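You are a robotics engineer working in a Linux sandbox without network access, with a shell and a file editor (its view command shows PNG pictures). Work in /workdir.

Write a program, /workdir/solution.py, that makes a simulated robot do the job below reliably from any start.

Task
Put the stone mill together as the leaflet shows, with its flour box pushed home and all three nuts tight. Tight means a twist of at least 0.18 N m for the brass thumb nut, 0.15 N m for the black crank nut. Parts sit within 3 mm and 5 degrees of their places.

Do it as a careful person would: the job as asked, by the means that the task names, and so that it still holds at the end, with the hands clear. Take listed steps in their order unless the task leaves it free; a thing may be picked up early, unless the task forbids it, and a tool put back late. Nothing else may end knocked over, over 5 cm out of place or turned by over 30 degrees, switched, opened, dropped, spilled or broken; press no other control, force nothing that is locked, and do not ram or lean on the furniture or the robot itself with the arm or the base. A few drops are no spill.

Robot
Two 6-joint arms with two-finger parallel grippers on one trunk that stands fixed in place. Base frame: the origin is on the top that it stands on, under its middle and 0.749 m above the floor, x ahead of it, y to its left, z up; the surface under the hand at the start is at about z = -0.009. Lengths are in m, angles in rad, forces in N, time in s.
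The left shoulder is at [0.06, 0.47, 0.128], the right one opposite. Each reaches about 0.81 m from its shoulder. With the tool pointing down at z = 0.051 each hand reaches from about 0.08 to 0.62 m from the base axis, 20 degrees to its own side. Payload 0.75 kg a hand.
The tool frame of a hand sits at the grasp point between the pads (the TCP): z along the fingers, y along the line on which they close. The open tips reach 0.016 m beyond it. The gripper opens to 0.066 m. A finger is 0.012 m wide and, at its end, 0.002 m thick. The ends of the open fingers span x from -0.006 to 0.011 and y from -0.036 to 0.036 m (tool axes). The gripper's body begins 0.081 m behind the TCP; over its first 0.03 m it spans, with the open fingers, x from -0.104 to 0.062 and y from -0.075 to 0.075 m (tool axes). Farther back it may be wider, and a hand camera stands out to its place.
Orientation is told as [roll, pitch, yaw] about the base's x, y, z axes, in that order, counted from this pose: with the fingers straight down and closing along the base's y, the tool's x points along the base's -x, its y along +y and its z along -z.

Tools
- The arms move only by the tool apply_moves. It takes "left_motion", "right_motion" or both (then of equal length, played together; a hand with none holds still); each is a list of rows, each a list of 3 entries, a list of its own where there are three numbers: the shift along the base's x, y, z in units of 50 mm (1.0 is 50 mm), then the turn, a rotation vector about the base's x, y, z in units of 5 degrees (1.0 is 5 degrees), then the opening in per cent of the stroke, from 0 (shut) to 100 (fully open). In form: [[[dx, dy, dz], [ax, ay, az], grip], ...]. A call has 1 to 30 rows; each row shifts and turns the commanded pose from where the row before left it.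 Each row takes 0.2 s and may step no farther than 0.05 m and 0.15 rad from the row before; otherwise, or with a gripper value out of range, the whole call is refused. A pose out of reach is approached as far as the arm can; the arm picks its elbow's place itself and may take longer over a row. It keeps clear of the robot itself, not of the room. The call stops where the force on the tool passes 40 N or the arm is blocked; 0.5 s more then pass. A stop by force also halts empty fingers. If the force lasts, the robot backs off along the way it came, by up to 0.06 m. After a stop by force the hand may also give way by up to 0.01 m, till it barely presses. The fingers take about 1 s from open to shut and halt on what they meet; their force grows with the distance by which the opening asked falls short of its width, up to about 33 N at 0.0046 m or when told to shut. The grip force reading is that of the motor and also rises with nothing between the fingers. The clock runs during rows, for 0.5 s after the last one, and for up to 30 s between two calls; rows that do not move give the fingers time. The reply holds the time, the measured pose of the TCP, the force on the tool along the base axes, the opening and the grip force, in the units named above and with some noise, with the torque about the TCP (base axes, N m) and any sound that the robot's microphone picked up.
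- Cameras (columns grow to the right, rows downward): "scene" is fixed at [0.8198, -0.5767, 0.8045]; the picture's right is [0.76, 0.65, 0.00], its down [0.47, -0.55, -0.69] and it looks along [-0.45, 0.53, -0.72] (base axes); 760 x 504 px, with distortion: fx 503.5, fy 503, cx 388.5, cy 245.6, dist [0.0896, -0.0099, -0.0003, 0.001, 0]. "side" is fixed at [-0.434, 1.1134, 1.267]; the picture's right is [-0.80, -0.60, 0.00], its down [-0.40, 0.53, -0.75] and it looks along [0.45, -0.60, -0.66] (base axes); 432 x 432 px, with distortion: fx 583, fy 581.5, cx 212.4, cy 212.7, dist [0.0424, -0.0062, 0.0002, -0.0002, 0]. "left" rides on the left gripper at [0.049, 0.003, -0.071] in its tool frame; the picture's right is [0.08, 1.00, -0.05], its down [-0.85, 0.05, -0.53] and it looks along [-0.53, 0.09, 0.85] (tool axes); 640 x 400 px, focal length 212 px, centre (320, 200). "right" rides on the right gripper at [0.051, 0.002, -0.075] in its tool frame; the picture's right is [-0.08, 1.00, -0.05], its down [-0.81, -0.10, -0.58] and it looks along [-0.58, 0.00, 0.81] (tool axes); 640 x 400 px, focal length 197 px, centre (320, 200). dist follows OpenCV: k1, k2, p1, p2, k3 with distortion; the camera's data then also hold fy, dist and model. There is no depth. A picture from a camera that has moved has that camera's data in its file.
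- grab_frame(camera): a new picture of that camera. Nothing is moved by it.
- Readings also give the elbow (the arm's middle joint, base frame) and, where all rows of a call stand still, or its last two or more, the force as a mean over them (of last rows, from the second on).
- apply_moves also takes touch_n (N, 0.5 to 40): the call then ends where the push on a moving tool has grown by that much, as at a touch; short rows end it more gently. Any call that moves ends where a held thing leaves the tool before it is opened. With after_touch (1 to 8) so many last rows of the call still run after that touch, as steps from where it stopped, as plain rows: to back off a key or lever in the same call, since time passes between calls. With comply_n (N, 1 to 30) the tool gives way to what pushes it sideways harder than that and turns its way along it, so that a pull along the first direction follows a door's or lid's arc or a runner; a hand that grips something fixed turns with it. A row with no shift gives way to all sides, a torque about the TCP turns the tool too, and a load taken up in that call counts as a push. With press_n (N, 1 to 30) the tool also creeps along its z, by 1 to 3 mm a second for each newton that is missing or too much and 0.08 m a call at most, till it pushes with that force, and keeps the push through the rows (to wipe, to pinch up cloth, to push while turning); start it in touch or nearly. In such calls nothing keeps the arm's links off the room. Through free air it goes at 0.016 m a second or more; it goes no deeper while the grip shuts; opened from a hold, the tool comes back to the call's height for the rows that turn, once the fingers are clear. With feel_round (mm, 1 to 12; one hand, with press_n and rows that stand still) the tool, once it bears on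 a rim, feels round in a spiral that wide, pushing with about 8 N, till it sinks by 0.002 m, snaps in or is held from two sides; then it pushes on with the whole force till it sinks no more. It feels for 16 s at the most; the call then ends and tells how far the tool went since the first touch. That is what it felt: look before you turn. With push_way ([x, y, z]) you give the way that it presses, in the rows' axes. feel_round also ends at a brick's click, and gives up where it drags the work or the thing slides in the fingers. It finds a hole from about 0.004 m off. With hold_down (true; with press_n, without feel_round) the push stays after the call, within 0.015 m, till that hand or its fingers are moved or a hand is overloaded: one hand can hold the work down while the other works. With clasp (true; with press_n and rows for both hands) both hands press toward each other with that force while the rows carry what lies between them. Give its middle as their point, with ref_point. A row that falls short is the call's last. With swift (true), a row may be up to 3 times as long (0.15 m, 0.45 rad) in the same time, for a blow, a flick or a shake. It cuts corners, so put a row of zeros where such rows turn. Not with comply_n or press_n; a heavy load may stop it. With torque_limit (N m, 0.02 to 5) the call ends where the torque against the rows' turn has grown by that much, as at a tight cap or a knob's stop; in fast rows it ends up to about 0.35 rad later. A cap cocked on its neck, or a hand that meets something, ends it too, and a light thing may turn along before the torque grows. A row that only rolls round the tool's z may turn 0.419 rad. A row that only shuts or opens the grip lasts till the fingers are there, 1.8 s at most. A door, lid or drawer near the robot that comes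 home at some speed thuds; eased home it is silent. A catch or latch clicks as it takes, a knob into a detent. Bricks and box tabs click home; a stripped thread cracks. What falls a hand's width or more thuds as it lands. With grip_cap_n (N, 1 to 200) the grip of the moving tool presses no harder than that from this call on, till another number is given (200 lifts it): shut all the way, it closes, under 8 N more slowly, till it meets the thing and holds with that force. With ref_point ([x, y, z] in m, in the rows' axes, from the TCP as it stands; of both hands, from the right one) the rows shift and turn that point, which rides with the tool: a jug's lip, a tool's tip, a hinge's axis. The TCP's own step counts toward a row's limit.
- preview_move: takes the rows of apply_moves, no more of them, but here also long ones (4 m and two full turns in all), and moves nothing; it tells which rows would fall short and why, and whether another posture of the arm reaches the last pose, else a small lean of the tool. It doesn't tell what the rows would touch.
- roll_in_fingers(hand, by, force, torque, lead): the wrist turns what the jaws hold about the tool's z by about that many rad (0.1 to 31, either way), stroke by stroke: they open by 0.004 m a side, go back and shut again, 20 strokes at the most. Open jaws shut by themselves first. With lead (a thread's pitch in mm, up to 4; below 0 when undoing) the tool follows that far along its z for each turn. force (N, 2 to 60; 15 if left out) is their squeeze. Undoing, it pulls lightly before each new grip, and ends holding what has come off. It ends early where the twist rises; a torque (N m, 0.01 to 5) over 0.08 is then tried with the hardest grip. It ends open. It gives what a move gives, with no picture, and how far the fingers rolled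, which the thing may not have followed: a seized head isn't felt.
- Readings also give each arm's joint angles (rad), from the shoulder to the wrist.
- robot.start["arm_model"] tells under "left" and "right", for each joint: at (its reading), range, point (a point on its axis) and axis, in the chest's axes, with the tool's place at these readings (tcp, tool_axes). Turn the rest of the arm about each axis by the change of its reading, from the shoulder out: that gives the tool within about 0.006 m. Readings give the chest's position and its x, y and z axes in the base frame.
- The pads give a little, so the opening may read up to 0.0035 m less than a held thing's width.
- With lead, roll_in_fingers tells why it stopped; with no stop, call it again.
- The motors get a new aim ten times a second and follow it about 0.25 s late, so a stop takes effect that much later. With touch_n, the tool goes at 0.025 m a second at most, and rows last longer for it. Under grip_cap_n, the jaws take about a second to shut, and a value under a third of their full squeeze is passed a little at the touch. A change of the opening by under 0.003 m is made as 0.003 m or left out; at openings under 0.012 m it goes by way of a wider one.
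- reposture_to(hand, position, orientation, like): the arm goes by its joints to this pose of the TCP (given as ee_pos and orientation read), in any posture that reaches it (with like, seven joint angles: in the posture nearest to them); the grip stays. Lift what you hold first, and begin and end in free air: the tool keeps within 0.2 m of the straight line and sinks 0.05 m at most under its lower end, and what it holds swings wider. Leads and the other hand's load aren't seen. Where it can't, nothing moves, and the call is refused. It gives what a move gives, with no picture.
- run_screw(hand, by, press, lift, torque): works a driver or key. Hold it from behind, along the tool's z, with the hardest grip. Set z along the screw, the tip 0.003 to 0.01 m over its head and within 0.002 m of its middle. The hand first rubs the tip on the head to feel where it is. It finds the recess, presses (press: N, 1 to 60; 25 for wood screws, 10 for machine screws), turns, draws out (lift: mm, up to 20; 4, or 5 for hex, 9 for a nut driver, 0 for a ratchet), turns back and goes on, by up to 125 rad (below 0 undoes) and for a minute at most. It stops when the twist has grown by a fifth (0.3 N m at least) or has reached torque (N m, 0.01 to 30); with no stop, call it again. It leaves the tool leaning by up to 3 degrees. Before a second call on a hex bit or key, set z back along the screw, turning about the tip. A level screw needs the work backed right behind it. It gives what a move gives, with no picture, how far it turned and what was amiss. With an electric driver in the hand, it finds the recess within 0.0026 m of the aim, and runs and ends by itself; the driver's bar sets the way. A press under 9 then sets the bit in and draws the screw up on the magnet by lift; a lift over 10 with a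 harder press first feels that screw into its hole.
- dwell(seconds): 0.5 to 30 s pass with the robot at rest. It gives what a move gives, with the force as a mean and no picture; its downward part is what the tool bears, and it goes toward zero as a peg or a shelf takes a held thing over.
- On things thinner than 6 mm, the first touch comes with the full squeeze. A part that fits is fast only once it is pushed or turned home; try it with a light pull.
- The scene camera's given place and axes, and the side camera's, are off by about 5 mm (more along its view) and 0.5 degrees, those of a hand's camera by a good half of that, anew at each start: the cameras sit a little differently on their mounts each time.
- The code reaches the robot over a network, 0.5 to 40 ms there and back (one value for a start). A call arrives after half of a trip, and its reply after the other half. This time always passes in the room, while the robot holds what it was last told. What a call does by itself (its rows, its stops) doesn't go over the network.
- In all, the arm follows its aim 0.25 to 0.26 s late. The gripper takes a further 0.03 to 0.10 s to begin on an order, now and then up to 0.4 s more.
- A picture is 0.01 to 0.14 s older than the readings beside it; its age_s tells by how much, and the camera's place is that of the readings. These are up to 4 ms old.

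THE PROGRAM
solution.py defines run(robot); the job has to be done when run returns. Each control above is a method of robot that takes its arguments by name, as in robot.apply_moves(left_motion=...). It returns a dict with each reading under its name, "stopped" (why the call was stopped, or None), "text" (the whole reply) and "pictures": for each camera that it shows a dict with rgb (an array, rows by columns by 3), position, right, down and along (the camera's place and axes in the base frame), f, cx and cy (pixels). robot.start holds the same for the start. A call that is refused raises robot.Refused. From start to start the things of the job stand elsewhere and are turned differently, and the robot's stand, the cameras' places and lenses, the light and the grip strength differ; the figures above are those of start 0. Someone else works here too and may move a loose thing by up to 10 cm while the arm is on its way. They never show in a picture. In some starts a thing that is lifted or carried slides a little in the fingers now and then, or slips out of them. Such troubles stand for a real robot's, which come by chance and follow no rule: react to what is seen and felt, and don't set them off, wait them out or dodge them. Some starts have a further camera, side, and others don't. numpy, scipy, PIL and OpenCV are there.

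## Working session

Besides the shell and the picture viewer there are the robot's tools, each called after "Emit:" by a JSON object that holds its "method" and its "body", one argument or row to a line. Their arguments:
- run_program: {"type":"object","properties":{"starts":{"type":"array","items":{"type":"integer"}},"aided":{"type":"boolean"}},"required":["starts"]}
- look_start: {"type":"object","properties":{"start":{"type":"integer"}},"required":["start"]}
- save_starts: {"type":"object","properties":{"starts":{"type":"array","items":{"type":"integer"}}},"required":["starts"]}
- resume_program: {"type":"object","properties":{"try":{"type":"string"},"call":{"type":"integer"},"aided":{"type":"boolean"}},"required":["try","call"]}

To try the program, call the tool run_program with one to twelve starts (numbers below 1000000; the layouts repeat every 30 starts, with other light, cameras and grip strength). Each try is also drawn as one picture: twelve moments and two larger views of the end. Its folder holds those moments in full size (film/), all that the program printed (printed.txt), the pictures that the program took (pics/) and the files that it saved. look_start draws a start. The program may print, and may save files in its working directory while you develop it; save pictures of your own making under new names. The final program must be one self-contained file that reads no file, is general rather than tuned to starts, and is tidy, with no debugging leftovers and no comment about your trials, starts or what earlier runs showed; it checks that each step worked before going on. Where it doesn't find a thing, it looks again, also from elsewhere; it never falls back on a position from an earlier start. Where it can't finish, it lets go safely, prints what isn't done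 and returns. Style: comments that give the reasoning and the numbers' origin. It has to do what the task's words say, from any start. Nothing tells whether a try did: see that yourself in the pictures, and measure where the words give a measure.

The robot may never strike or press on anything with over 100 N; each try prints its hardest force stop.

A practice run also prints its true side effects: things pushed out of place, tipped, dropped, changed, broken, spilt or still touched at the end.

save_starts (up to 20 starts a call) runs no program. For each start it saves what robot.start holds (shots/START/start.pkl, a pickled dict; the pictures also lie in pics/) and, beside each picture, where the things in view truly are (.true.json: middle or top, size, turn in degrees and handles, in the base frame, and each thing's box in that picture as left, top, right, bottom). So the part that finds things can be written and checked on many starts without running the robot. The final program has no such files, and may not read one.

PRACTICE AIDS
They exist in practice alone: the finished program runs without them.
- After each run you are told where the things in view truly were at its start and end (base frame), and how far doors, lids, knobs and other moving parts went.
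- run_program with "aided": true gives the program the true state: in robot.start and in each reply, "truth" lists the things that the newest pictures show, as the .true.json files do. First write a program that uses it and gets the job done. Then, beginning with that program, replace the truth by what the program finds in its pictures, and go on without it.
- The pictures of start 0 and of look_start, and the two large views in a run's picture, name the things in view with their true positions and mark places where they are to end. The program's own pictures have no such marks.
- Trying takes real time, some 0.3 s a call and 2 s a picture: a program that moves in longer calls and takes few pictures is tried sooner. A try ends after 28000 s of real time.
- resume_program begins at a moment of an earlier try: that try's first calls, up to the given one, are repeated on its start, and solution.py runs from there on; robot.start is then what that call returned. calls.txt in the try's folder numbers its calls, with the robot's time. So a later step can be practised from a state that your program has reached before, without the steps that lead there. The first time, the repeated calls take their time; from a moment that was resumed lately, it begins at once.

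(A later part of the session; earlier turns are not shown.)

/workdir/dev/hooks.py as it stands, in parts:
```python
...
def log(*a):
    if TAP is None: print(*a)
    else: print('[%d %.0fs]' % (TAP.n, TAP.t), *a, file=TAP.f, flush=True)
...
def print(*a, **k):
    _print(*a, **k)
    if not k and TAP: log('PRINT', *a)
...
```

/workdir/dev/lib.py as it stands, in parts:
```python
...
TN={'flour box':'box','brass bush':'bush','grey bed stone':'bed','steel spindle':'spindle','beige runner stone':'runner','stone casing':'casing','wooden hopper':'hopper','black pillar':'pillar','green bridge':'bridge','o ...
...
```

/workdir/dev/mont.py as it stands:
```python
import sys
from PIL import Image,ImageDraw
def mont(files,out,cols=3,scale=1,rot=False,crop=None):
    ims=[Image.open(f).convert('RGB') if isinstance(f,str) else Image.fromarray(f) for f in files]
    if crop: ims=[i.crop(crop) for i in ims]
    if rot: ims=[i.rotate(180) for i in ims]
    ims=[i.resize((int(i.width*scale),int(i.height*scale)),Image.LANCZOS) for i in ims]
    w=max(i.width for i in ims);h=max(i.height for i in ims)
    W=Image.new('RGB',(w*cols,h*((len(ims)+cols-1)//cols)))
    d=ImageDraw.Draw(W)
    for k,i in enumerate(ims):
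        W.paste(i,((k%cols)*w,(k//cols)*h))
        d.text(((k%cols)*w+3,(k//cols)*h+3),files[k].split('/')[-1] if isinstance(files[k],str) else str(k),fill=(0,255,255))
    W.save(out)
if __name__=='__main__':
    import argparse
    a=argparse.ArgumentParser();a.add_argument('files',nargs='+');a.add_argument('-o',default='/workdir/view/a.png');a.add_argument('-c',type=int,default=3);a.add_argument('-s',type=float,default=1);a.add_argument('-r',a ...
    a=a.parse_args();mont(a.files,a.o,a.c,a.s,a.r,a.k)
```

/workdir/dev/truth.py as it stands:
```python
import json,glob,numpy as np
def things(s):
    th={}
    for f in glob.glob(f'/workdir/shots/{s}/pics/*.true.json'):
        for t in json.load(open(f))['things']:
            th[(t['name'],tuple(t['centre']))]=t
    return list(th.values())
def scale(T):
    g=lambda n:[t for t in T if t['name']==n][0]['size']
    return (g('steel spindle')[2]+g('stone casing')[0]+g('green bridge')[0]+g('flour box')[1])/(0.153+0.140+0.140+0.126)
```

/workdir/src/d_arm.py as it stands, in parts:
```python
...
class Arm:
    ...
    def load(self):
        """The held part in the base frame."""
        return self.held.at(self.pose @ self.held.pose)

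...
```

```bash
cd /workdir && for r in runs/032_* runs/033_*; do echo "== $r"; awk '/===== crank$/{f=1} /===== crank nut/{f=0} f' $r/out.log | grep "SPINDLE\|EASE\|SEEN\|PRINT\|REACH crank" | cut -c1-170; done
```

```text
== runs/032_start270
[1064 2126s]  SPINDLE [-0.2  0.1 56.2 -0.3  0.3 94.2] [([-4.0, 1.9, 57.8], -87, 0)]
[1064 2126s] REACH crank right cost 4.3 tilt 0 w 23 [ 488.85 -352.79   -9.55] -> [ 253.02 -380.43   -9.55]
[1087 2158s] REACH crank right cost 3.3 tilt 40 w 23 [ 253.02 -380.43   -9.55] -> [375.36  64.81 181.55]
[1102 2178s] PRINT At the crank: the crank slipped out of the fingers.
[1136 2264s]  SPINDLE [-0.2  0.  56.9 -0.2  0.3 93.8] [([-4.0, 1.9, 57.8], -87, 0)]
[1136 2264s] REACH crank right cost 8.2 tilt 50 w 24 [ 292.41 -334.14    2.79] -> [210.09 -70.2   -9.55]
[1158 2324s] REACH crank left cost 3.1 tilt 20 w 23 [210.09 -70.2   -9.55] -> [375.56  64.83 181.55]
[1188 2378s]  EASE crank True 7 [ -1.2   0.3 186.   -0.1   3.8 -86. ] [([-1.9, -39.9, 180.1], -85, 4)]
[1191 2383s]  SEEN crank 1 0.75 [ -0.5   0.3 187.   -0.2   5.1 -86.2] [([-0.9, -40.0, 179.1], -85, 5)]
== runs/032_start274
[1014 2058s]  SPINDLE [-0.   0.4 55.8 -0.6 -0.4 81.4] [([-8.2, 2.0, 58.7], -8, 0)]
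[1014 2058s] REACH crank right cost 3.6 tilt 40 w 23 [  78.67 -331.71   -2.63] -> [334.12 116.78 192.14]
[1041 2107s]  EASE crank True 6 [ -1.2   0.2 186.5   0.3   3.3 -99.1] [([-14.4, -37.8, 183.5], -98, 3)]
[1044 2112s]  SEEN crank 1 0.75 [ -0.2  -0.  187.2  -0.2   6.2 -99.1] [([-13.5, -38.8, 179.6], -98, 5)]
== runs/032_start276
[1034 1963s]  SPINDLE [ 0.  -0.3 56.4  0.5 -0.1 -2.1] [([-2.0, 3.4, 58.7], 88, 0)]
[1034 1963s] REACH crank right cost 3.9 tilt 40 w 23 [ 369.25 -196.29  -10.49] -> [396.9   84.99 183.92]
[1059 2004s]  EASE crank True 5 [ -0.4  -2.  186.5   0.    2.4 -92.3] [([-3.6, -36.6, 184.6], -91, 2)]
[1062 2007s]  SEEN crank 1 0.76 [ -0.1  -1.  186.8   0.2   6.3 -92.4] [([-3.6, -37.6, 179.9], -92, 5)]
== runs/032_start277
[1005 2050s]  SPINDLE [ 0.1 -0.  56.4 -0.   0.   0.1] [([-0.7, -3.3, 56.9], 90, 0)]
[1005 2050s] REACH crank right cost 6.5 tilt 20 w 22 [517.63 -66.84  -8.28] -> [ 266.34 -314.02   -8.28]
[1028 2091s] REACH crank right cost 2.6 tilt 20 w 21 [ 266.34 -314.02   -8.28] -> [334.57  28.14 165.5 ]
[1055 2137s]  EASE crank True 6 [ -0.2   0.  186.2  -0.3   0.8 -89.8] [([0.6, -43.0, 185.0], -90, 1)]
[1058 2140s]  SEEN crank 1 0.82 [ -0.2  -0.7 186.8  -0.3   6.  -89.5] [([0.4, -45.1, 177.5], -90, 5)]
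== runs/032_start281
[1154 2230s]  SPINDLE [ 0.4 -0.4 56.4  0.  -0.2  1.6] [([4.9, 0.5, 57.4], 1, 0)]
[1154 2230s] REACH crank right cost 3.9 tilt 40 w 23 [ 434.22 -189.66   -5.63] -> [386.    75.63 187.25]
[1178 2270s]  EASE crank True 5 [ -0.3  -0.9 186.    0.   -0.3 -88.1] [([4.5, -39.0, 187.2], -89, 0)]
[1181 2274s]  SEEN crank 1 0.80 [  0.1  -1.  186.5   0.5   6.  -88.9] [([5.3, -41.9, 178.5], -89, 5)]
== runs/032_start282
[1116 2130s]  SPINDLE [-0.2  0.3 56.6 -0.1  0.1 87. ] [([-7.1, 2.0, 56.8], -5, 0)]
[1116 2130s] REACH crank left cost 3.1 tilt 30 w 22 [ 317.26 -129.03   -5.1 ] -> [337.87 142.05 181.49]
[1145 2184s]  EASE crank True 8 [  0.7   0.8 186.2  -0.    1.3 -93. ] [([-8.5, -37.8, 184.0], -93, 1)]
[1148 2188s]  SEEN crank 1 0.79 [  0.2  -0.3 187.1  -0.6   6.  -93.2] [([-9.6, -40.7, 178.1], -93, 6)]
== runs/032_start284
[1095 2181s]  SPINDLE [ 0.4  0.3 56.6  0.3 -0.6 -1.4] [([-3.1, 0.6, 58.6], -90, 0)]
[1095 2181s] REACH crank right cost 3.4 tilt 30 w 23 [ 555.03 -144.3   -10.37] -> [403.27  20.01 184.03]
[1127 2231s]  EASE crank True 6 [ -1.    0.5 186.7  -0.3   4.  -91.9] [([-3.2, -39.5, 181.7], -91, 4)]
[1130 2235s]  SEEN crank 1 0.81 [ -0.8  -0.2 187.2  -0.3   6.1 -91.4] [([-3.2, -40.5, 179.7], -91, 5)]
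== runs/032_start285
[897 1787s]  SPINDLE [-0.2  0.5 56.7  0.3  0.1 -4. ] [([2.8, -2.3, 57.8], -3, 0)]
[897 1787s] REACH crank right cost 2.3 tilt 10 w 22 [ 321.72 -510.78   -7.35] -> [347.06 -70.17 179.78]
[926 1834s]  EASE crank True 6 [ -0.4   0.3 185.8  -0.7   3.7 -93.6] [([-0.4, -42.8, 180.8], -94, 4)]
[929 1837s]  SEEN crank 1 0.82 [ -0.4  -1.1 186.8   0.1   6.2 -94.1] [([-0.6, -44.8, 177.8], -94, 6)]
== runs/032_start288
[1300 2475s]  SPINDLE [ -0.2   0.   56.8   0.1   0.5 -90.2] [([-2.5, 0.9, 57.5], -90, 0)]
[1300 2475s] REACH crank right cost 4.4 tilt 20 w 22 [ 577.65 -163.35   -6.32] -> [139.09 -36.94  -6.32]
[1325 2512s] REACH crank left cost 2.7 tilt 20 w 22 [139.09 -36.94  -6.32] -> [400.02 133.25 175.25]
[1358 2566s]  EASE crank True 6 [  0.4  -0.9 185.9   0.2   0.4 -89.9] [([-1.6, -39.1, 186.3], -90, 1)]
[1361 2570s]  SEEN crank 1 0.83 [  0.1  -0.9 186.6  -0.8   5.3 -90.3] [([-1.8, -41.1, 179.1], -90, 5)]
== runs/032_start289
[936 1875s]  SPINDLE [  -0.3   -0.4   56.8    0.1   -0.1 -175.6] [([0.7, -0.5, 57.1], 5, 0)]
[936 1875s] REACH crank right cost 3.2 tilt 30 w 22 [ 400.81 -321.42   -0.09] -> [386.27  27.26 182.11]
[963 1918s]  EASE crank True 5 [ -1.   -1.4 186.3  -0.2   0.4 -85.7] [([3.2, -40.1, 186.4], -86, 0)]
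[966 1922s]  SEEN crank 1 0.81 [ -0.6  -1.2 186.6   0.1   6.  -85.6] [([3.4, -42.2, 177.2], -85, 6)]
== runs/032_start290
[977 1997s]  SPINDLE [ -0.1  -0.3  56.8  -0.1  -0.  -91.2] [([0.5, -0.3, 56.5], -180, 0)]
[977 1997s] REACH crank left cost 2.0 tilt 0 w 21 [507.01 502.09  -8.47] -> [223.29 159.64 167.07]
[1003 2044s]  EASE crank True 7 [ -0.6  -0.1 185.9  -0.1   3.6 -91.3] [([-1.2, -40.6, 181.2], -91, 3)]
[1006 2048s]  SEEN crank 1 0.79 [ -0.2  -1.  186.6  -0.    6.  -91.5] [([-0.5, -42.9, 178.0], -91, 5)]
== runs/032_start291
[916 1820s]  SPINDLE [-0.2  0.6 57.2  0.1 -0.1  6.4] [([5.7, -1.4, 58.2], 94, 0)]
[916 1820s] REACH crank right cost 3.2 tilt 30 w 22 [171.98 -59.1   -6.07] -> [371.02  17.41 182.37]
[946 1875s]  EASE crank True 6 [ -0.4   1.6 186.8  -0.2   4.7 -84.1] [([10.0, -40.6, 180.2], -84, 4)]
[949 1880s]  SEEN crank 1 0.79 [ -0.    0.1 187.2  -0.1   6.5 -84. ] [([11.1, -42.5, 179.2], -84, 5)]
== runs/033_start301
[965 1888s]  SPINDLE [ 0.4  0.4 56.8  0.  -0.1 87.7] [([0.1, 1.6, 57.5], -90, 0)]
[965 1888s] REACH crank right cost 2.4 tilt 10 w 22 [ 264.93 -186.9    -7.39] -> [379.16 -71.42 174.47]
[995 1947s]  EASE crank True 8 [  0.1   0.5 187.4  -0.2   0.3 -92.7] [([-1.8, -37.2, 186.0], -92, 0)]
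[998 1951s]  SEEN crank 1 0.75 [ -0.1   0.2 187.6   0.1   7.  -92.8] [([-1.7, -39.3, 177.9], -92, 6)]
== runs/033_start302
[992 1980s]  SPINDLE [-0.  -0.4 57.4  0.  -0.  84.1] [([2.4, 0.8, 57.8], 178, 0)]
[992 1980s] REACH crank right cost 2.2 tilt 0 w 21 [ 138.89 -643.7    -4.8 ] -> [ 330.74 -116.27  174.25]
[1020 2030s]  EASE crank True 6 [ -0.3   0.2 186.1   0.1   0.5 -96.1] [([-1.5, -37.5, 186.3], -96, 0)]
[1023 2033s]  SEEN crank 1 0.76 [  0.1  -0.4 187.    0.3   5.2 -96.4] [([-1.5, -39.5, 180.1], -96, 5)]
== runs/033_start303
[1097 2273s]  SPINDLE [-1.4  0.5 57.1  0.2  0.5 -1.6] [([-2.8, 0.5, 57.4], 89, 0)]
[1097 2273s] REACH crank right cost 2.8 tilt 20 w 21 [ 329.13 -229.57   -6.32] -> [390.39 -38.31 169.36]
[1126 2328s]  EASE crank True 6 [ -1.8  -0.1 187.   -0.4   1.5 -91.5] [([-3.8, -39.7, 186.2], -91, 1)]
[1129 2332s]  SEEN crank 1 0.79 [ -0.7  -0.4 188.1   0.6   7.7 -91.6] [([-4.1, -42.8, 178.8], -91, 6)]
[1137 2349s]  SEEN crank 2 0.57 [ -1.8  -2.  187.3   0.2   5.9 -90.5] [([-4.1, -42.8, 178.8], -91, 6)]
== runs/033_start317
[990 2060s]  SPINDLE [  0.1  -0.1  57.    0.1  -0.2 -86.3] [([3.2, 7.4, 56.9], 1, 0)]
[990 2060s] REACH crank left cost 3.1 tilt 30 w 21 [-113.27  -29.43   -5.74] -> [231.8   76.17 172.82]
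[1026 2178s]  EASE crank True 7 [  0.1   0.1 186.    0.3   0.1 -86.5] [([5.3, -31.5, 185.7], -86, 0)]
[1029 2183s]  SEEN crank 1 0.81 [  0.1   0.3 186.6   0.2   5.2 -86.6] [([5.7, -34.5, 178.4], -86, 5)]
== runs/033_start322
[1121 2186s]  SPINDLE [ 0.4 -0.3 57.3 -0.5 -0.1 92.5] [([2.8, 1.5, 57.9], 92, 0)]
[1121 2186s] REACH crank right cost 2.5 tilt 10 w 23 [ 471.14 -459.25   -8.94] -> [342.23 -49.99 183.08]
[1148 2237s]  EASE crank True 6 [ -1.4   0.4 187.8  -0.1   2.1 -88.1] [([4.1, -38.1, 184.5], -86, 2)]
[1151 2240s]  SEEN crank 1 0.71 [ -1.   -0.4 188.4   0.2   6.2 -88.2] [([5.1, -40.0, 179.6], -86, 5)]
[1159 2254s]  SEEN crank 2 0.67 [ -1.3  -0.7 187.5  -0.2   4.8 -86.8] [([5.1, -40.0, 179.6], -86, 5)]
== runs/033_start323
[1202 2394s]  SPINDLE [ 0.1  0.6 55.3 -0.3 -0.2 91. ] [([-0.4, 0.2, 57.1], 2, 0)]
[1202 2394s] REACH crank right cost 3.2 tilt 30 w 21 [ 489.73 -366.16   -6.02] -> [325.81  50.89 172.57]
[1229 2440s]  EASE crank True 6 [ -0.4   0.5 184.7   0.2   3.4 -88.9] [([0.1, -39.3, 181.8], -89, 3)]
[1232 2444s]  SEEN crank 1 0.86 [ -0.1   0.1 185.7   0.3   5.7 -89.3] [([0.1, -40.4, 178.7], -89, 5)]
== runs/033_start324
[896 1844s]  SPINDLE [ 0.5 -0.2 56.5 -0.1  0.1 92.9] [([-2.3, -1.1, 58.1], 2, 0)]
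[896 1844s] REACH crank right cost 2.6 tilt 10 w 21 [ 417.15 -462.14   -8.85] -> [387.32 -92.58 169.62]
[923 1893s]  EASE crank True 7 [  0.5   1.2 186.5   0.1   4.5 -87.1] [([-0.7, -40.0, 180.7], -87, 4)]
[926 1897s]  SEEN crank 1 0.78 [ -0.2   0.2 187.1   0.3   5.9 -86.8] [([-1.0, -42.1, 179.7], -87, 5)]
== runs/033_start325
[1161 2321s]  SPINDLE [-0.7  0.  56.1  0.   0.3  5.4] [([-3.9, 0.7, 57.7], -91, 0)]
[1161 2321s] REACH crank right cost 4.1 tilt 0 w 21 [ 465.36 -191.49   -1.34] -> [126.38 -68.8   -1.34]
[1182 2352s] REACH crank left cost 2.8 tilt -20 w 21 [126.38 -68.8   -1.34] -> [333.84  95.4  173.5 ]
[1225 2439s]  EASE crank True 21 [ -1.3  -2.7 190.1   0.1  -0.8 -84.6] [([-0.7, -35.4, 200.9], -86, 0)]
[1236 2453s]  SEEN crank 2 0.30 [ -0.9  -0.8 187.1  -6.4   8.3 -80.9] [([6.5, -43.1, 172.2], -85, 22)]
[1236 2453s] PRINT At the crank: the crank isn't where it was.
[1243 2464s]  SEEN crank 2 0.30 [ -0.8  -0.9 187.1  -6.9   8.2 -81.1] [([6.5, -43.1, 172.2], -85, 22)]
[1453 2838s] PRINT Stopped, since the crank is nowhere to be seen. Not done: crank, crank nut.
== runs/033_start326
[978 1957s]  SPINDLE [ 0.2  0.5 56.9 -0.2 -0.2 86.4] [([2.9, -2.5, 57.6], -94, 0)]
[978 1957s] REACH crank right cost 4.1 tilt 0 w 23 [ 466.67 -242.     -6.28] -> [140.06 -35.25  -6.28]
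[999 1988s] REACH crank left cost 2.8 tilt 20 w 23 [140.06 -35.25  -6.28] -> [393.63 117.55 184.56]
[1028 2036s]  EASE crank True 6 [  0.2  -0.1 186.2   0.3   0.4 -93.7] [([0.1, -42.3, 186.9], -94, 1)]
[1031 2040s]  SEEN crank 1 0.78 [  0.   -0.3 186.6  -0.3   5.8 -93.7] [([0.0, -44.3, 179.1], -94, 5)]
== runs/033_start327
[1108 2214s]  SPINDLE [ -0.6  -0.1  57.1  -0.5   1.8 -81. ] [([-1.0, 1.4, 58.0], -21, 0)]
[1108 2214s] REACH crank right cost 4.1 tilt 40 w 23 [ 369.32 -263.92   -5.49] -> [394.    47.49 184.62]
[1140 2272s]  EASE crank True 11 [ -0.3  -3.7 193.7   0.4   0.6 -79.6] [([6.2, -43.3, 176.1], -83, 15)]
[1141 2274s] PRINT At the crank: the right arm doesn't reach there.
[1141 2274s] REACH crank left cost 2.9 tilt 30 w 23 [392.57  47.76 193.07] -> [392.97  51.55 184.62]
[1157 2298s] PRINT At the crank: the crank isn't where it was.
[1165 2313s]  SEEN crank 2 0.17 [  0.9  -4.4 186.2   0.1   4.9 -83.1] []
[1234 2476s]  SPINDLE [ -0.6  -0.1  56.   -0.5   0.6 -98.8] [([-0.0, 1.4, 58.0], -14, 1)]
[1234 2476s] REACH crank right cost 17.5 tilt 70 w 24 [725.7  -70.55   6.8 ] -> [393.29  49.87 184.62]
[1241 2512s] PRINT At the crank: the crank lies otherwise than planned.
[1252 2534s]  SPINDLE [  -0.6   -0.2   56.    -1.     0.4 -103.4] [([-0.0, 1.4, 58.0], -14, 1)]
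[1252 2534s] REACH crank right cost 21.5 tilt 100 w 24 [729.34 -94.36   6.92] -> [  80.03 -253.37    6.8 ]
[1278 2589s] REACH crank right cost 8.3 tilt 50 w 24 [  80.03 -253.37    6.8 ] -> [ 336.94 -389.36   -5.49]
[1299 2642s] REACH crank right cost 3.5 tilt -30 w 23 [ 336.94 -389.36   -5.49] -> [394.36  49.76 184.62]
[1329 2698s]  EASE crank True 9 [   0.3   -2.6  192.2    0.2    0.5 -103.7] [([-12.3, -44.8, 175.1], -102, 20)]
[1341 2717s]  SEEN crank 2 0.15 [   1.9   -0.5  183.9   -1.1    6.9 -107. ] []
[1341 2717s] PRINT At the crank: the crank isn't where it was.
[1347 2729s]  SEEN crank 2 0.14 [  -0.1   -2.9  182.5    0.8    4.6 -101.8] []
[1423 2906s]  SPINDLE [  -0.5   -0.2   55.1   -0.9    0.2 -103.7] [([-0.0, 1.4, 59.0], -15, 0)]
[1423 2906s] REACH crank left cost 7.9 tilt 50 w 24 [ 41.69 -76.34   6.8 ] -> [288.06 354.36  -5.49]
[1446 2963s] REACH crank left cost 3.0 tilt 30 w 23 [288.06 354.36  -5.49] -> [394.4   50.38 184.62]
[1473 3015s]  EASE crank True 7 [   0.2   -1.4  185.5    0.     0.4 -103.5] [([-9.6, -37.9, 185.9], -103, 1)]
[1476 3019s]  SEEN crank 1 0.84 [   0.2   -1.2  185.8   -0.5    5.6 -104. ] [([-9.6, -39.9, 179.0], -104, 6)]
== runs/033_start328
[1197 2204s]  SPINDLE [ 0.5 -0.  56.7  0.1 -0.2 -2.8] [([1.5, -1.4, 56.9], -90, 0)]
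[1197 2204s] REACH crank right cost 4.3 tilt 0 w 20 [ 418.17 -262.     -9.54] -> [ 253.74 -349.52   -9.54]
[1217 2237s] REACH crank right cost 3.3 tilt 40 w 20 [ 253.74 -349.52   -9.54] -> [422.75  66.21 161.85]
[1244 2278s]  EASE crank True 5 [ -0.3   0.4 186.   -0.    2.7 -92.8] [([-1.9, -41.0, 182.4], -93, 3)]
[1247 2282s]  SEEN crank 1 0.79 [ -0.1   0.1 186.2  -0.    5.3 -93.1] [([-1.8, -42.0, 179.2], -93, 5)]
== runs/033_start329
[1020 2013s]  SPINDLE [-0.8  0.1 57.6  0.4  0.1 13.9] [([7.8, 0.9, 57.6], 105, 0)]
[1020 2013s] REACH crank right cost 3.7 tilt 0 w 21 [ 170.76 -207.4    -2.08] -> [113.52 -68.25  -2.08]
[1041 2049s] REACH crank left cost 2.6 tilt -20 w 21 [113.52 -68.25  -2.08] -> [307.19 147.93 175.41]
[1071 2102s]  EASE crank True 7 [ -0.4   0.  186.8  -0.2   4.2 -77.3] [([17.3, -38.7, 180.9], -77, 4)]
[1074 2106s]  SEEN crank 1 0.79 [ -0.7   0.3 188.   -0.    6.1 -76.4] [([18.3, -39.8, 179.8], -76, 5)]
```

```bash
cd /workdir && sed -n 130,361p src/d_arm.py
```

```text
def loads(joints):
    """The weight's moment on shoulder and elbow, as a share of that of the level arm."""
    elbow = np.sin(joints[..., 1] + joints[..., 2])
    return 0.6 * np.sin(joints[..., 1] + 0.2) + 0.4 * elbow, elbow


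class Arm:
    """Poses and joint angles here are the true ones, as far as calibration knows them; what
    the robot reads is called told."""

    def __init__(self, robot, side):
        self.robot, self.side = robot, side
        self.mirror = 1 if side == "right" else -1
        self.shoulder = np.add(robot.start["chest position"],
                               robot.start["arm_model"][side]["point"][1])
        # The six joints' offsets, shoulder and elbow flex, the shoulder's shift and its tilt.
        self.errors = np.zeros(13)
        self.local = np.eye(4)     # what the latest look at the mill showed to be left over
        self.grip = 100.0
        self.held = None           # a Body whose pose is given in the tool frame
        self.read(robot.start)
        self.mount = inverse(self.told_pose) @ View(robot.start["pictures"][side]).pose
        self.aim = self.told_pose  # the commanded pose, from which rows count
        self.stop = None           # why the last move was cut short
        self.learnt = np.zeros((2, 6))  # see leads()

    def read(self, reply):
        side, mirror = self.side, self.mirror
        axes = Rotation.from_euler("xyz", reply[side + "_orientation"]).as_matrix() * [-1, 1, -1]
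        self.told_pose = make_pose(axes, reply[side + "_ee_pos"])
        self.told = np.delete(reply[side + "_joint angles"], 2) * [mirror, 1, 1, mirror, 1, mirror]
        self.opening = reply[side + "_grip_width"]
        self.reply = reply

    def root(self, errors):
        return nudged(shift(*self.shoulder), np.r_[errors[8:], 0])

    def frames(self, joints):
        return self.local @ self.root(self.errors) @ chain(joints)

    def forward(self, joints):
        return self.frames(joints)[2]

    def solve(self, poses):
        return unchain(inverse(self.local @ self.root(self.errors)) @ poses)

    def forward_told(self, told):
        return shift(*self.shoulder) @ chain(told)[2]

    def solve_told(self, pose):
        return unchain(shift(*-self.shoulder) @ pose)

    def corrected(self, told, told_pose, errors):
        """The true pose for readings; the pose is told more finely than the angles."""
        joints = told + errors[:6]
        joints[1:3] += errors[6:8] * loads(told)
        return self.root(errors) @ chain(joints)[2] @ inverse(self.forward_told(told)) @ told_pose

    @property
    def pose(self):
        return self.local @ self.corrected(self.told, self.told_pose, self.errors)

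    @property
    def joints(self):
        return self.solve(self.pose)

    @property
    def load(self):
        """The held part in the base frame."""
        return self.held.at(self.pose @ self.held.pose)

    def balls(self, joints, opening=None):
        """Centres (a set for each row of joints) and radii of balls that fill the arm."""
        gripper = gripper_balls(round((self.opening if opening is None else opening) / MM))
        shoulder, elbow, tool = self.frames(joints)
        shares = np.linspace(0.2, 1, 9)[:, None]
        centres = [apply(tool, gripper[:, :3]), apply(shoulder, shares * UPPER_ARM),
                   apply(elbow, (shares - 0.1) * FOREARM * UP)]
        return np.concatenate(centres, -2), np.r_[gripper[:, 3], [0.045] * 18]

    def bodies(self, pose=None, opening=None):
        """The gripper, its camera and the two long links, as things in the way."""
        pose = self.pose if pose is None else pose
        shoulder, elbow, _ = self.frames(self.solve(pose))
        return [Body("gripper", gripper_shape(round((opening or self.opening) / MM)), pose),
                Body("camera", CAMERA, pose), Body("forearm", LINK, elbow),
                Body("upper arm", LINK, shoulder @ turn(1, 0.2))]

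    def find_mount(self, picture):
        """Correct the camera's place on the hand from where it sees the open fingertips."""
        view = View(picture, self.mount)
        tips = Body("fingertips", fingertip_shape(self.opening / MM), np.eye(4))
        scores = cv2.blur(view.shift_scores(*view.edges(tips), 25), (5, 5))
        middle = np.array([0, 0, 0.005])
        ray = view.rays(view.project(middle) + cv2.minMaxLoc(scores)[3] - 25)
        guess = shift(*(view.eye + ray * norm(middle - view.eye) - middle))
        fit = fit_pose([view], [tips.at(guess)], [0.003] * 3 + [0.005] * 3,
                       spreads=(8, 6, 4, 3, 2, 1), prior=np.eye(4))
        return fit.support, inverse(fit.pose) @ self.mount

    def leads(self, joints):
        """How far the command is ahead of each joint as it slides backward, and forward: a
        rough rule from moving the joints to and fro, plus what this arm's moves have shown."""
        shoulder, elbow = loads(joints)
        sag = np.array([0, -0.026 * shoulder, -0.006 * elbow, 0, 0, 0])
        friction = np.array([0.003, 0.004 + 0.02 * abs(shoulder), 0.01, 0.003, 0.005, 0.003])
        return np.sort([sag - friction, sag + friction] + self.learnt, axis=0)

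    @property
    def lead(self):
        return self.solve_told(self.aim) - self.solve_told(self.told_pose)

    def follow(self, path, opening=None, touching=False, rest=0, torques=0.0, **options):
        """Go through rows of joint angles; False if the call was cut short. A joint stays put
        till its command is ahead by what friction takes, so that lead is added as it sets off.
        The motors count in steps of 0.0015 rad; less than that isn't worth setting off for."""
        if opening is not None:
            self.grip = float(np.clip(100 * opening / STROKE, 0, 100))
        if self.stop and len(path):
            self.restate_aim()
        before = self.joints
        offsets = self.solve_told(self.told_pose) - before
        lead, sliding, aims = np.clip(self.lead, *self.leads(before)), np.zeros(6), []
        for joints in path:
            share = np.clip(np.abs(joints - before) / 0.002, 0, 1)
            lead += share * (np.choose(joints > before, self.leads(joints)) - lead)
            sliding += share * (np.sign(joints - before) - sliding)
            aims.append(self.forward_told(joints + offsets + lead + torques / STIFFNESS))
            before = joints
        arrived = self.command(aims, rest, **options)
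        if arrived and not touching:
            misses = self.lead - self.leads(self.joints)
            self.learnt += LEARNING * np.clip([-sliding, sliding], 0, 1) * misses.clip(-0.02, 0.02)
            self.learnt = self.learnt.clip(-LEARNING / 20, LEARNING / 20)
        return arrived

    def command(self, aims, rest=0, **options):
        """Pass the commanded pose through aims, then stand still for some rows. A row may
        take up to 0.05 m and 0.15 rad, a call up to 30 rows."""
        steps = []
        for aim in aims:
            step = step_between(self.aim, aim)
            count = 1 + int(max(norm(step[:3]) / 0.049, norm(step[3:]) / 0.148))
            steps += [step / count] * count
            self.aim = aim
        rows = [[list(step[:3] / 0.05), list(step[3:] / (5 * DEG)), self.grip]
                for step in steps + [np.zeros(6)] * rest]
        for first in range(0, len(rows), 30):
            motion = {self.side + "_motion": rows[first:first + 30]}
            try:
                self.read(self.robot.apply_moves(**motion, **options))
            except self.robot.Refused as refusal:
                self.stop = "refused"
                raise Trouble(f"a move of the {self.side} arm was refused") from refusal
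            stop = self.reply["stopped"] or (SHORT if SHORT in self.reply["text"] else None)
            self.stop = stop or self.stop
            if self.held and stop:  # empty fingers take a second to shut
                self.read(self.robot.dwell(seconds=1))
            if self.held and self.opening < 0.0012:  # the thinnest wall reads 0.0025 m
                part, self.held = self.load, None
                raise Moved(part, "slipped out of the fingers")
            if stop:
                return False
        return True

    def restate_aim(self):
        """Rows add up with some drift, and a stop takes the command back to about where the
        tool rests. A posture is absolute."""
        if self.stop:
            resting = self.solve_told(self.told_pose) + self.leads(self.joints).mean(0)
            self.aim, self.stop = self.forward_told(resting), None
        angles = Rotation.from_matrix(self.aim[:3, :3] * [-1, 1, -1]).as_euler("xyz")
        with contextlib.suppress(self.robot.Refused):
            self.read(self.robot.reposture_to(
                hand=self.side, position=list(self.aim[:3, 3]), orientation=list(angles),
                like=self.reply[self.side + "_joint angles"]))

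    def line(self, goal, speed=0.08, start=None):
        """Poses along the straight way to a pose, one for each row of 0.2 s."""
        start = self.pose if start is None else start
        step = step_between(start, goal)
        count = 1 + int(max(norm(step[:3]), 0.12 * norm(step[3:])) / (0.2 * speed))
        return [nudged(start, step * (k + 1) / count) for k in range(count)]

    def trace(self, poses, **options):
        path = self.solve(np.array(poses))
        if slack(path).min() < min(slack(self.joints), 0) - 0.15:
            raise Trouble(f"the {self.side} arm doesn't reach there")
        return self.follow(path, **options)

    def move(self, goal, speed=0.08, **options):
        return self.trace(self.line(goal, speed), **options)

    def rates(self, point):
        """How a point (tool frame) shifts and turns with each joint: 6 x 6."""
        here, *moved = self.forward(self.joints + 1e-4 * np.eye(7, 6, -1)) @ shift(*point)
        return np.transpose([step_between(here, pose) / 1e-4 for pose in moved])

    def push(self, goal, point, force):
        """Move against a force that is expected at a point. The arm is softer across its reach
        than along it, so merely aiming farther would push askew and tip the wrist."""
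        return self.move(goal, 0.005, touching=True, torques=force @ self.rates(point)[:3])

    def wriggle(self, goal, point, radius, twist, rows=24):
        """Move to a pose while a point (tool frame) circles and twists about the vertical.
        Shoulder and elbow take no part in that: friction would make them jump as they turn back."""
        start = self.pose
        shares = np.arange(1, rows + 1) / rows
        path = self.solve(np.array([nudged(start, s * step_between(start, goal)) for s in shares]))
        rates = self.rates(point) * [1, 0, 0, 1, 1, 1]
        weights = np.diag([1, 1, 0.1, 0.02, 0.02, 0.1])
        phase = np.arange(rows) * 2 * np.pi / 6
        swell = np.sin(np.pi * shares).clip(0) ** 0.3
        steps = np.zeros((rows, 6))
        steps[:, 0], steps[:, 1] = radius * np.cos(phase), radius * np.sin(phase)
        steps[:, 5] = twist * np.sin(0.62 * phase)  # out of step, so that all pairings come up
        path += swell[:, None] * steps @ (np.linalg.pinv(weights @ rates) @ weights).T
        return self.follow(path, touching=True)

    def set_opening(self, opening, **options):
        self.follow([], opening, touching=True, rest=2, **options)

    def settle(self, goal, tolerance=0.0007, speed=0.05):
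        """Move, and correct what friction has left over; the height matters less. A tool that
        stays put after a stop or over 4 mm short is blocked, and pressing on won't help."""
        for _ in range(5):
            before = self.pose
            arrived = self.move(goal, speed)
            miss, gone = step_between(self.pose, goal), step_between(before, self.pose)
            blocked = norm(gone[:3]) < 0.001 and (not arrived or norm(miss[:3]) > 0.004)
            if blocked or norm(miss * [1, 1, 0.4, 0.04, 0.04, 0.04]) < tolerance:
                break
```

```bash
cd /workdir && for r in runs/032_* runs/033_*; do echo "== $r"; awk '/===== hopper$/{f=1} /===== pillar/{f=0} f' $r/out.log | grep "EASE\|SEEN\|PRINT" | cut -c1-150; done; grep -h "SEEN box\|SLIDE" runs/033_*/out.log | cut -c1-160
```

```text
== runs/032_start270
[607 1274s]  EASE hopper True 4 [ -0.   -0.5 103.2   0.5  -0.   15.2] [([-3.1, -0.0, 103.4], -15, 0)]
[610 1278s]  SEEN hopper 1 0.75 [  0.1  -0.5 103.    0.6   0.   16.1] [([-3.1, -0.0, 103.4], -14, 0)]
== runs/032_start274
[514 1083s]  EASE hopper True 4 [  0.6  -0.  103.1   0.3  -0.6   0.3] [([-7.3, 2.0, 104.4], 13, 0)]
[517 1087s]  SEEN hopper 1 0.72 [  0.6  -0.3 103.2   0.1  -0.5  -1.4] [([-7.3, 1.0, 104.4], 13, 0)]
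== runs/032_start276
[524 1064s]  EASE hopper True 4 [  0.8  -0.7 102.2   0.1   0.3  15.3] [([-2.0, 4.4, 104.5], 71, 0)]
[527 1068s]  SEEN hopper 1 0.78 [  0.3  -0.4 103.3   0.1   0.3  15.4] [([-2.0, 4.4, 104.5], 71, 0)]
== runs/032_start277
[581 1194s]  EASE hopper True 4 [  1.1   0.9 102.3   0.    0.3  74.3] [([0.4, -2.3, 102.8], 171, 0)]
[584 1198s]  SEEN hopper 1 0.82 [  0.1   0.2 103.4   0.5   0.3  75.5] [([0.4, -2.3, 102.8], 171, 0)]
== runs/032_start281
[612 1272s]  EASE hopper True 4 [  0.4  -1.  102.8  -0.   -0.1 -45.2] [([4.9, -0.4, 103.5], 53, 0)]
[615 1277s]  SEEN hopper 1 0.77 [  0.4  -0.7 103.2   0.    0.  -44.1] [([4.9, -0.4, 103.5], 53, 0)]
== runs/032_start282
[731 1390s]  EASE hopper True 4 [  0.2  -0.5 103.2   0.5   0.4 -45. ] [([-6.3, -0.1, 103.5], 137, 0)]
[734 1395s]  SEEN hopper 1 0.72 [  0.3  -0.5 103.    0.4   0.5 -44.8] [([-6.3, -0.1, 103.5], 137, 0)]
== runs/032_start284
[554 1132s]  EASE hopper True 4 [  0.1  -0.3 103.1   0.2  -0.3 -44.7] [([-2.2, -0.4, 104.4], -75, 0)]
[557 1136s]  SEEN hopper 1 0.69 [ -0.1   0.  104.    0.3   0.2 -43.8] [([-2.2, -0.4, 104.4], -75, 0)]
== runs/032_start285
[492 1018s]  EASE hopper True 5 [  0.7  -0.7 103.4   0.5  -0.3 -90.1] [([2.8, -2.3, 103.4], -173, 1)]
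[495 1022s]  SEEN hopper 1 0.77 [  0.1  -0.4 103.1  -0.4   0.3 -90.6] [([2.8, -2.3, 103.4], -173, 0)]
== runs/032_start288
[746 1456s] PRINT At the hopper: the hopper slipped out of the fingers.
[814 1593s]  EASE hopper True 4 [  1.2  -0.4 103.1  -0.1   0.3 -59.9] [([-0.4, 0.7, 103.5], -126, 0)]
[817 1596s]  SEEN hopper 1 0.79 [  0.6  -0.3 103.5  -0.6   0.5 -59.5] [([-0.4, 0.7, 103.5], -126, 0)]
== runs/032_start289
[553 1184s]  EASE hopper True 4 [  0.7   0.5 104.   -0.5  -0.3  44.8] [([2.6, 1.7, 102.9], -89, 0)]
[556 1187s]  SEEN hopper 1 0.78 [  0.6   0.7 103.8   0.2   0.5  44.9] [([2.6, 1.7, 102.9], -89, 0)]
== runs/032_start290
[572 1196s]  EASE hopper True 4 [ -0.6   0.9 102.1  -0.2  -0.4 -90.2] [([-0.2, 0.5, 103.0], -215, 0)]
[575 1201s]  SEEN hopper 1 0.77 [ -0.4   0.9 102.9  -0.2  -0.1 -89.6] [([-0.2, 0.5, 103.0], -215, 0)]
== runs/032_start291
[496 1016s]  EASE hopper True 4 [   0.9   -0.1  103.    -0.5   -0.4 -105.1] [([7.6, -1.3, 103.4], 90, 0)]
[499 1020s]  SEEN hopper 1 0.66 [   0.6    0.   103.9   -0.9   -0.5 -105. ] [([7.6, -1.3, 103.4], 90, 0)]
== runs/033_start301
[533 1120s]  EASE hopper True 4 [  0.8   0.6 103.3  -0.6  -0.1  74.6] [([1.2, 1.7, 103.4], 100, 1)]
[536 1124s]  SEEN hopper 1 0.64 [ -0.3   0.2 103.9   1.3   0.5  74.6] [([1.2, 1.7, 103.4], 100, 0)]
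== runs/033_start302
[597 1200s]  EASE hopper True 4 [  1.2   0.3 103.6   0.1  -0.4  -0. ] [([3.5, 1.8, 104.4], -70, 0)]
[600 1204s]  SEEN hopper 1 0.65 [  0.2   0.3 104.    0.2   0.8   0.2] [([3.5, 1.8, 104.4], -70, 0)]
== runs/033_start303
[542 1162s]  EASE hopper True 4 [  1.3  -0.6 102.9   0.   -0.2  30.2] [([-0.7, 0.3, 103.8], -104, 1)]
[545 1166s]  SEEN hopper 1 0.83 [  0.2   0.1 103.8   0.5   0.2  30.2] [([-1.7, 0.4, 103.8], -104, 0)]
== runs/033_start317
[611 1345s]  EASE hopper True 4 [  1.   -1.  103.3   0.   -0.1  15.2] [([3.3, 5.9, 102.6], 176, 0)]
[614 1349s]  SEEN hopper 1 0.82 [  0.8  -1.  103.4   0.3   0.4  15.6] [([3.3, 5.9, 102.6], 176, 0)]
== runs/033_start322
[661 1348s]  EASE hopper True 4 [ -0.1   0.8 103.5   0.4  -0.7  29.3] [([2.7, 2.5, 104.3], -79, 0)]
[664 1352s]  SEEN hopper 1 0.63 [ -0.    0.4 104.3  -0.2  -0.3  32.6] [([2.7, 2.5, 104.3], -79, 0)]
== runs/033_start323
[552 1187s]  EASE hopper True 4 [  0.3   0.6 103.3   0.3   0.1 -90.2] [([0.8, 2.2, 102.9], -144, 0)]
[555 1191s]  SEEN hopper 1 0.78 [  0.4   0.5 103.6   0.3  -0.1 -89.8] [([0.8, 2.2, 102.9], -144, 0)]
== runs/033_start324
[506 1070s]  EASE hopper True 4 [   0.2    0.6  103.3    0.1   -0.1 -105.2] [([-3.2, 0.1, 104.8], 71, 0)]
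[509 1075s]  SEEN hopper 1 0.79 [   0.3    0.7  103.2   -0.    -0.1 -105. ] [([-3.2, 0.1, 104.8], 71, 0)]
== runs/033_start325
[560 1182s]  EASE hopper True 8 [ -0.4  -0.5 104.8  -0.    0.3  30.6] [([-2.9, -1.4, 104.3], -96, 0)]
[572 1207s]  SEEN hopper 2 0.68 [  0.4  -0.7 102.3   0.2   0.2  29.8] [([-2.9, -1.4, 104.3], -96, 0)]
== runs/033_start326
[521 1112s]  EASE hopper True 4 [  0.4   0.5 103.5   0.6  -0.   15.4] [([2.9, -2.5, 104.3], -62, 0)]
[524 1116s]  SEEN hopper 1 0.78 [  0.    0.6 103.3   0.3   0.2  15.3] [([2.9, -2.5, 104.3], -62, 0)]
== runs/033_start327
[623 1300s]  EASE hopper True 4 [ -0.   -0.7 102.9   0.2   0.2  74.8] [([-1.0, 1.4, 103.9], 48, 0)]
[626 1304s]  SEEN hopper 1 0.77 [  0.1  -0.8 102.4   0.4   0.1  76.1] [([-1.0, 1.4, 104.9], 48, 0)]
== runs/033_start328
[561 1174s]  EASE hopper True 5 [  0.4  -1.1 102.7  -0.8   0.6  90. ] [([0.4, -1.5, 103.4], 62, 1)]
[564 1177s]  SEEN hopper 1 0.82 [ -0.1  -0.6 103.2  -0.1   0.1  90. ] [([0.4, -1.5, 103.4], 62, 0)]
== runs/033_start329
[582 1151s]  EASE hopper True 4 [ -0.3  -0.4 103.1   0.1   0.3 -29.8] [([7.8, 0.9, 104.6], 74, 0)]
[585 1155s]  SEEN hopper 1 0.72 [ -0.5  -0.4 103.7  -0.    0.3 -29.4] [([7.8, 0.9, 104.6], 74, 0)]
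[253 609s]  SLIDE True [-135.    -0.7    8.2   -0.2    0.1    0. ]
[260 622s]  SLIDE True [-93.6  -0.8   9.   -0.1   0.   -0. ]
[299 686s]  SLIDE False [-40.7   0.1   6.8   0.2   0.2  -0.2]
[311 704s]  SEEN box 2 0.64 [-49.4   0.4   7.7   0.1  -1.6  -0.1] [([-19.3, 2.1, 8.6], -90, 0)]
[219 544s]  SLIDE False [-141.3   -0.6    8.4   -0.1    0.1   -0.2]
[231 557s]  SLIDE True [-136.4    0.1    7.9   -0.1   -0.1    0.1]
[269 605s]  SLIDE False [-114.2   -2.3   12.3   -0.8   -0.1    0.2]
[313 680s]  SLIDE False [-43.8   1.1   7.5   0.2   0.    0.1]
[324 698s]  SEEN box 2 0.52 [-51.4   0.9   8.3   0.8  -1.6   0. ] [([-19.3, 2.3, 9.1], -89, 1)]
[354 741s]  SLIDE False [-41.    0.2   7.   -0.3   0.3   0.1]
[367 763s]  SEEN box 2 0.57 [-50.1   0.5   8.3  -0.5  -0.4  -0.8] [([-18.3, 2.2, 8.1], -89, 1)]
[211 534s]  SLIDE True [-134.3    0.4    7.4   -0.2    0.     0. ]
[217 546s]  SLIDE True [-93.5   0.8   8.5   0.1  -0.   -0. ]
[251 603s]  SLIDE False [-48.8   0.9   6.4   0.1   0.1   0.1]
[263 622s]  SEEN box 2 0.56 [-49.5   0.8   7.7   0.5  -2.3  -0. ] [([-22.8, 1.0, 8.8], -90, 1)]
[222 603s]  SLIDE True [-134.2    0.7    8.6    0.1    0.1   -0. ]
[229 616s]  SLIDE True [-95.7   0.2   9.1  -0.1   0.   -0.1]
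[259 667s]  SLIDE False [-43.3  -0.7   6.6  -0.4  -0.    0.1]
[271 686s]  SEEN box 2 0.60 [-51.2  -0.3   9.3   1.2  -1.1   0.8] [([-18.9, 6.4, 8.0], -89, 2)]
[299 726s]  SLIDE False [-43.   -0.5   5.9  -0.2   0.1  -0. ]
[311 748s]  SEEN box 2 0.55 [-48.9  -0.6   8.    1.   -3.2   0.7] [([-17.4, 6.6, 8.0], -90, 0)]
[224 538s]  SLIDE False [-141.7   -0.3    6.7   -0.1   -0.2   -0.4]
[231 547s]  SLIDE True [-136.1    1.8    7.4    0.    -0.    -0.5]
[246 573s]  SLIDE True [-94.4   0.3   8.8  -0.   -0.3  -0.5]
[282 634s]  SLIDE False [-49.5   0.8   7.1   0.3  -0.2   0.2]
[293 650s]  SEEN box 2 0.48 [-50.5   1.6   6.7   2.2   0.6  -0.1] [([-17.5, 2.3, 8.6], -89, 1)]
[210 530s]  SLIDE True [-135.2   -0.1    8.4   -0.    -0.2   -0.1]
[217 543s]  SLIDE True [-94.7   0.4   8.3   0.1   0.1  -0.3]
[249 592s]  SLIDE False [-41.4  -1.    6.7   0.    0.1  -0.3]
[261 612s]  SEEN box 2 0.66 [-49.7  -0.9   7.5  -0.3  -1.1   0. ] [([-20.1, -0.0, 8.3], -90, 0)]
[242 592s]  SLIDE True [-136.4   -0.8    9.    -0.1    0.    -0.1]
[256 614s]  SLIDE True [-90.7  -0.6  10.5  -0.2   0.2  -0.2]
[289 672s]  SLIDE False [-42.9   1.5   6.4   0.4  -0.1   0.2]
[300 690s]  SEEN box 2 0.63 [-50.2   0.7   8.2   0.1   0.5  -0.3] [([-23.2, -0.6, 10.2], -90, 0)]
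[220 533s]  SLIDE True [-136.3    0.8    7.9    0.2    0.    -0.3]
[231 551s]  SLIDE True [-93.2  -1.9  10.   -0.1  -0.1   0.2]
[260 593s]  SLIDE False [-44.3  -0.5   7.3  -0.2  -0.3  -0.4]
[270 610s]  SEEN box 2 0.44 [-49.2  -0.2   7.9  -1.   -2.8  -0.3] [([-23.1, 0.2, 8.8], -91, 1)]
[194 486s]  SLIDE True [-133.2    0.5    7.7    0.3   -0.1    0.1]
[200 498s]  SLIDE True [-92.   -0.2   8.2   0.2  -0.    0. ]
[228 540s]  SLIDE False [-50.2  -1.    7.   -0.1  -0.4   0.2]
[238 556s]  SEEN box 2 0.63 [-50.6  -1.3   8.3  -0.9  -0.5  -0.2] [([-17.5, -4.0, 9.0], -90, 1)]
[203 528s]  SLIDE True [-135.5   -0.     8.1    0.    -0.1   -0. ]
[213 547s]  SLIDE True [-94.2   0.6   7.9   0.   -0.    0.1]
[265 612s]  SLIDE False [-43.8   1.1   8.1   0.2  -0.2   0.1]
[276 626s]  SEEN box 2 0.67 [-52.1  -0.4   9.2   0.1   0.1   0. ] [([-21.5, 0.8, 10.2], -89, 1)]
[308 673s]  SLIDE False [-41.1  -0.9   8.   -0.2   0.3  -0.1]
[321 699s]  SEEN box 2 0.53 [-49.9  -0.5   8.5   0.5  -2.    0.5] [([-19.5, 0.9, 9.3], -89, 1)]
[234 584s]  SLIDE True [-133.7   -0.3    8.3   -0.1    0.1    0.3]
[245 603s]  SLIDE True [-93.5  -2.2   9.6  -0.1  -0.3   0.4]
[278 656s]  SLIDE False [-41.8  -1.1   8.2   0.    0.1   0. ]
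[290 674s]  SEEN box 2 0.63 [-49.8  -1.1   7.8  -0.4  -1.3   0.1] [([-19.2, -1.5, 8.2], -90, 0)]
[166 432s]  SLIDE False [-140.3    1.1    8.2    0.    -0.1    0.1]
[177 446s]  SLIDE False [-140.8    1.2    8.5   -0.     0.3    0.2]
[191 463s]  SLIDE False [-140.2   -1.5    8.6    0.2   -0.1   -0.5]
[198 471s]  SLIDE True [-135.2   -0.7    8.3   -0.2    0.     0.2]
[211 492s]  SLIDE True [-93.1  -1.4   8.6  -0.2  -0.1   0.1]
[243 537s]  SLIDE False [-45.9  -0.2   6.4  -0.1  -0.2  -0.1]
[254 556s]  SEEN box 2 0.52 [-50.4  -0.6   9.3   0.2  -2.4   0.1] [([-12.2, 0.3, 8.4], -89, 1)]
[278 590s]  SLIDE False [-41.8  -0.    6.   -0.   -0.1   0.1]
[290 605s]  SEEN box 2 0.53 [-48.9  -0.7   7.3   0.6  -4.    0.9] [([-12.1, 1.4, 8.4], -89, 1)]
```

```bash
cd /workdir && cat > dev/truehist.py <<'E'
from lib import *
r='runs/'+sys.argv[1];V,_=pickle.load(open(r+'/log.pkl','rb'));last=None
for v in V:
    T=[(t['centre'],t['yaw'],t['tilt'],t['foot_top_z']) for t in v['truth'] if TN.get(t['name'])==sys.argv[2]]
    if T and T!=last: print(v['n'],T); last=T
E
python dev/truehist.py 033_start323 hopper
```

```text
3 [([0.004, -0.201, 0.015], -51.0, 0, [-0.006, 0.035])]
542 [([0.009, -0.202, 0.059], -57.0, 0, [0.038, 0.08])]
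545 [([0.327, 0.052, 0.239], -142.0, 1, [0.217, 0.26])]
547 [([0.328, 0.052, 0.132], -141.0, 1, [0.111, 0.153])]
552 [([0.327, 0.053, 0.114], -142.0, 0, [0.093, 0.135])]
632 [([0.326, 0.051, 0.114], -110.0, 0, [0.093, 0.135])]
678 [([0.324, 0.05, 0.118], -126.0, 13, [0.086, 0.15])]
832 [([0.324, 0.051, 0.118], -125.0, 8, [0.09, 0.147])]
1381 [([0.324, 0.051, 0.118], -124.0, 8, [0.09, 0.147])]
```

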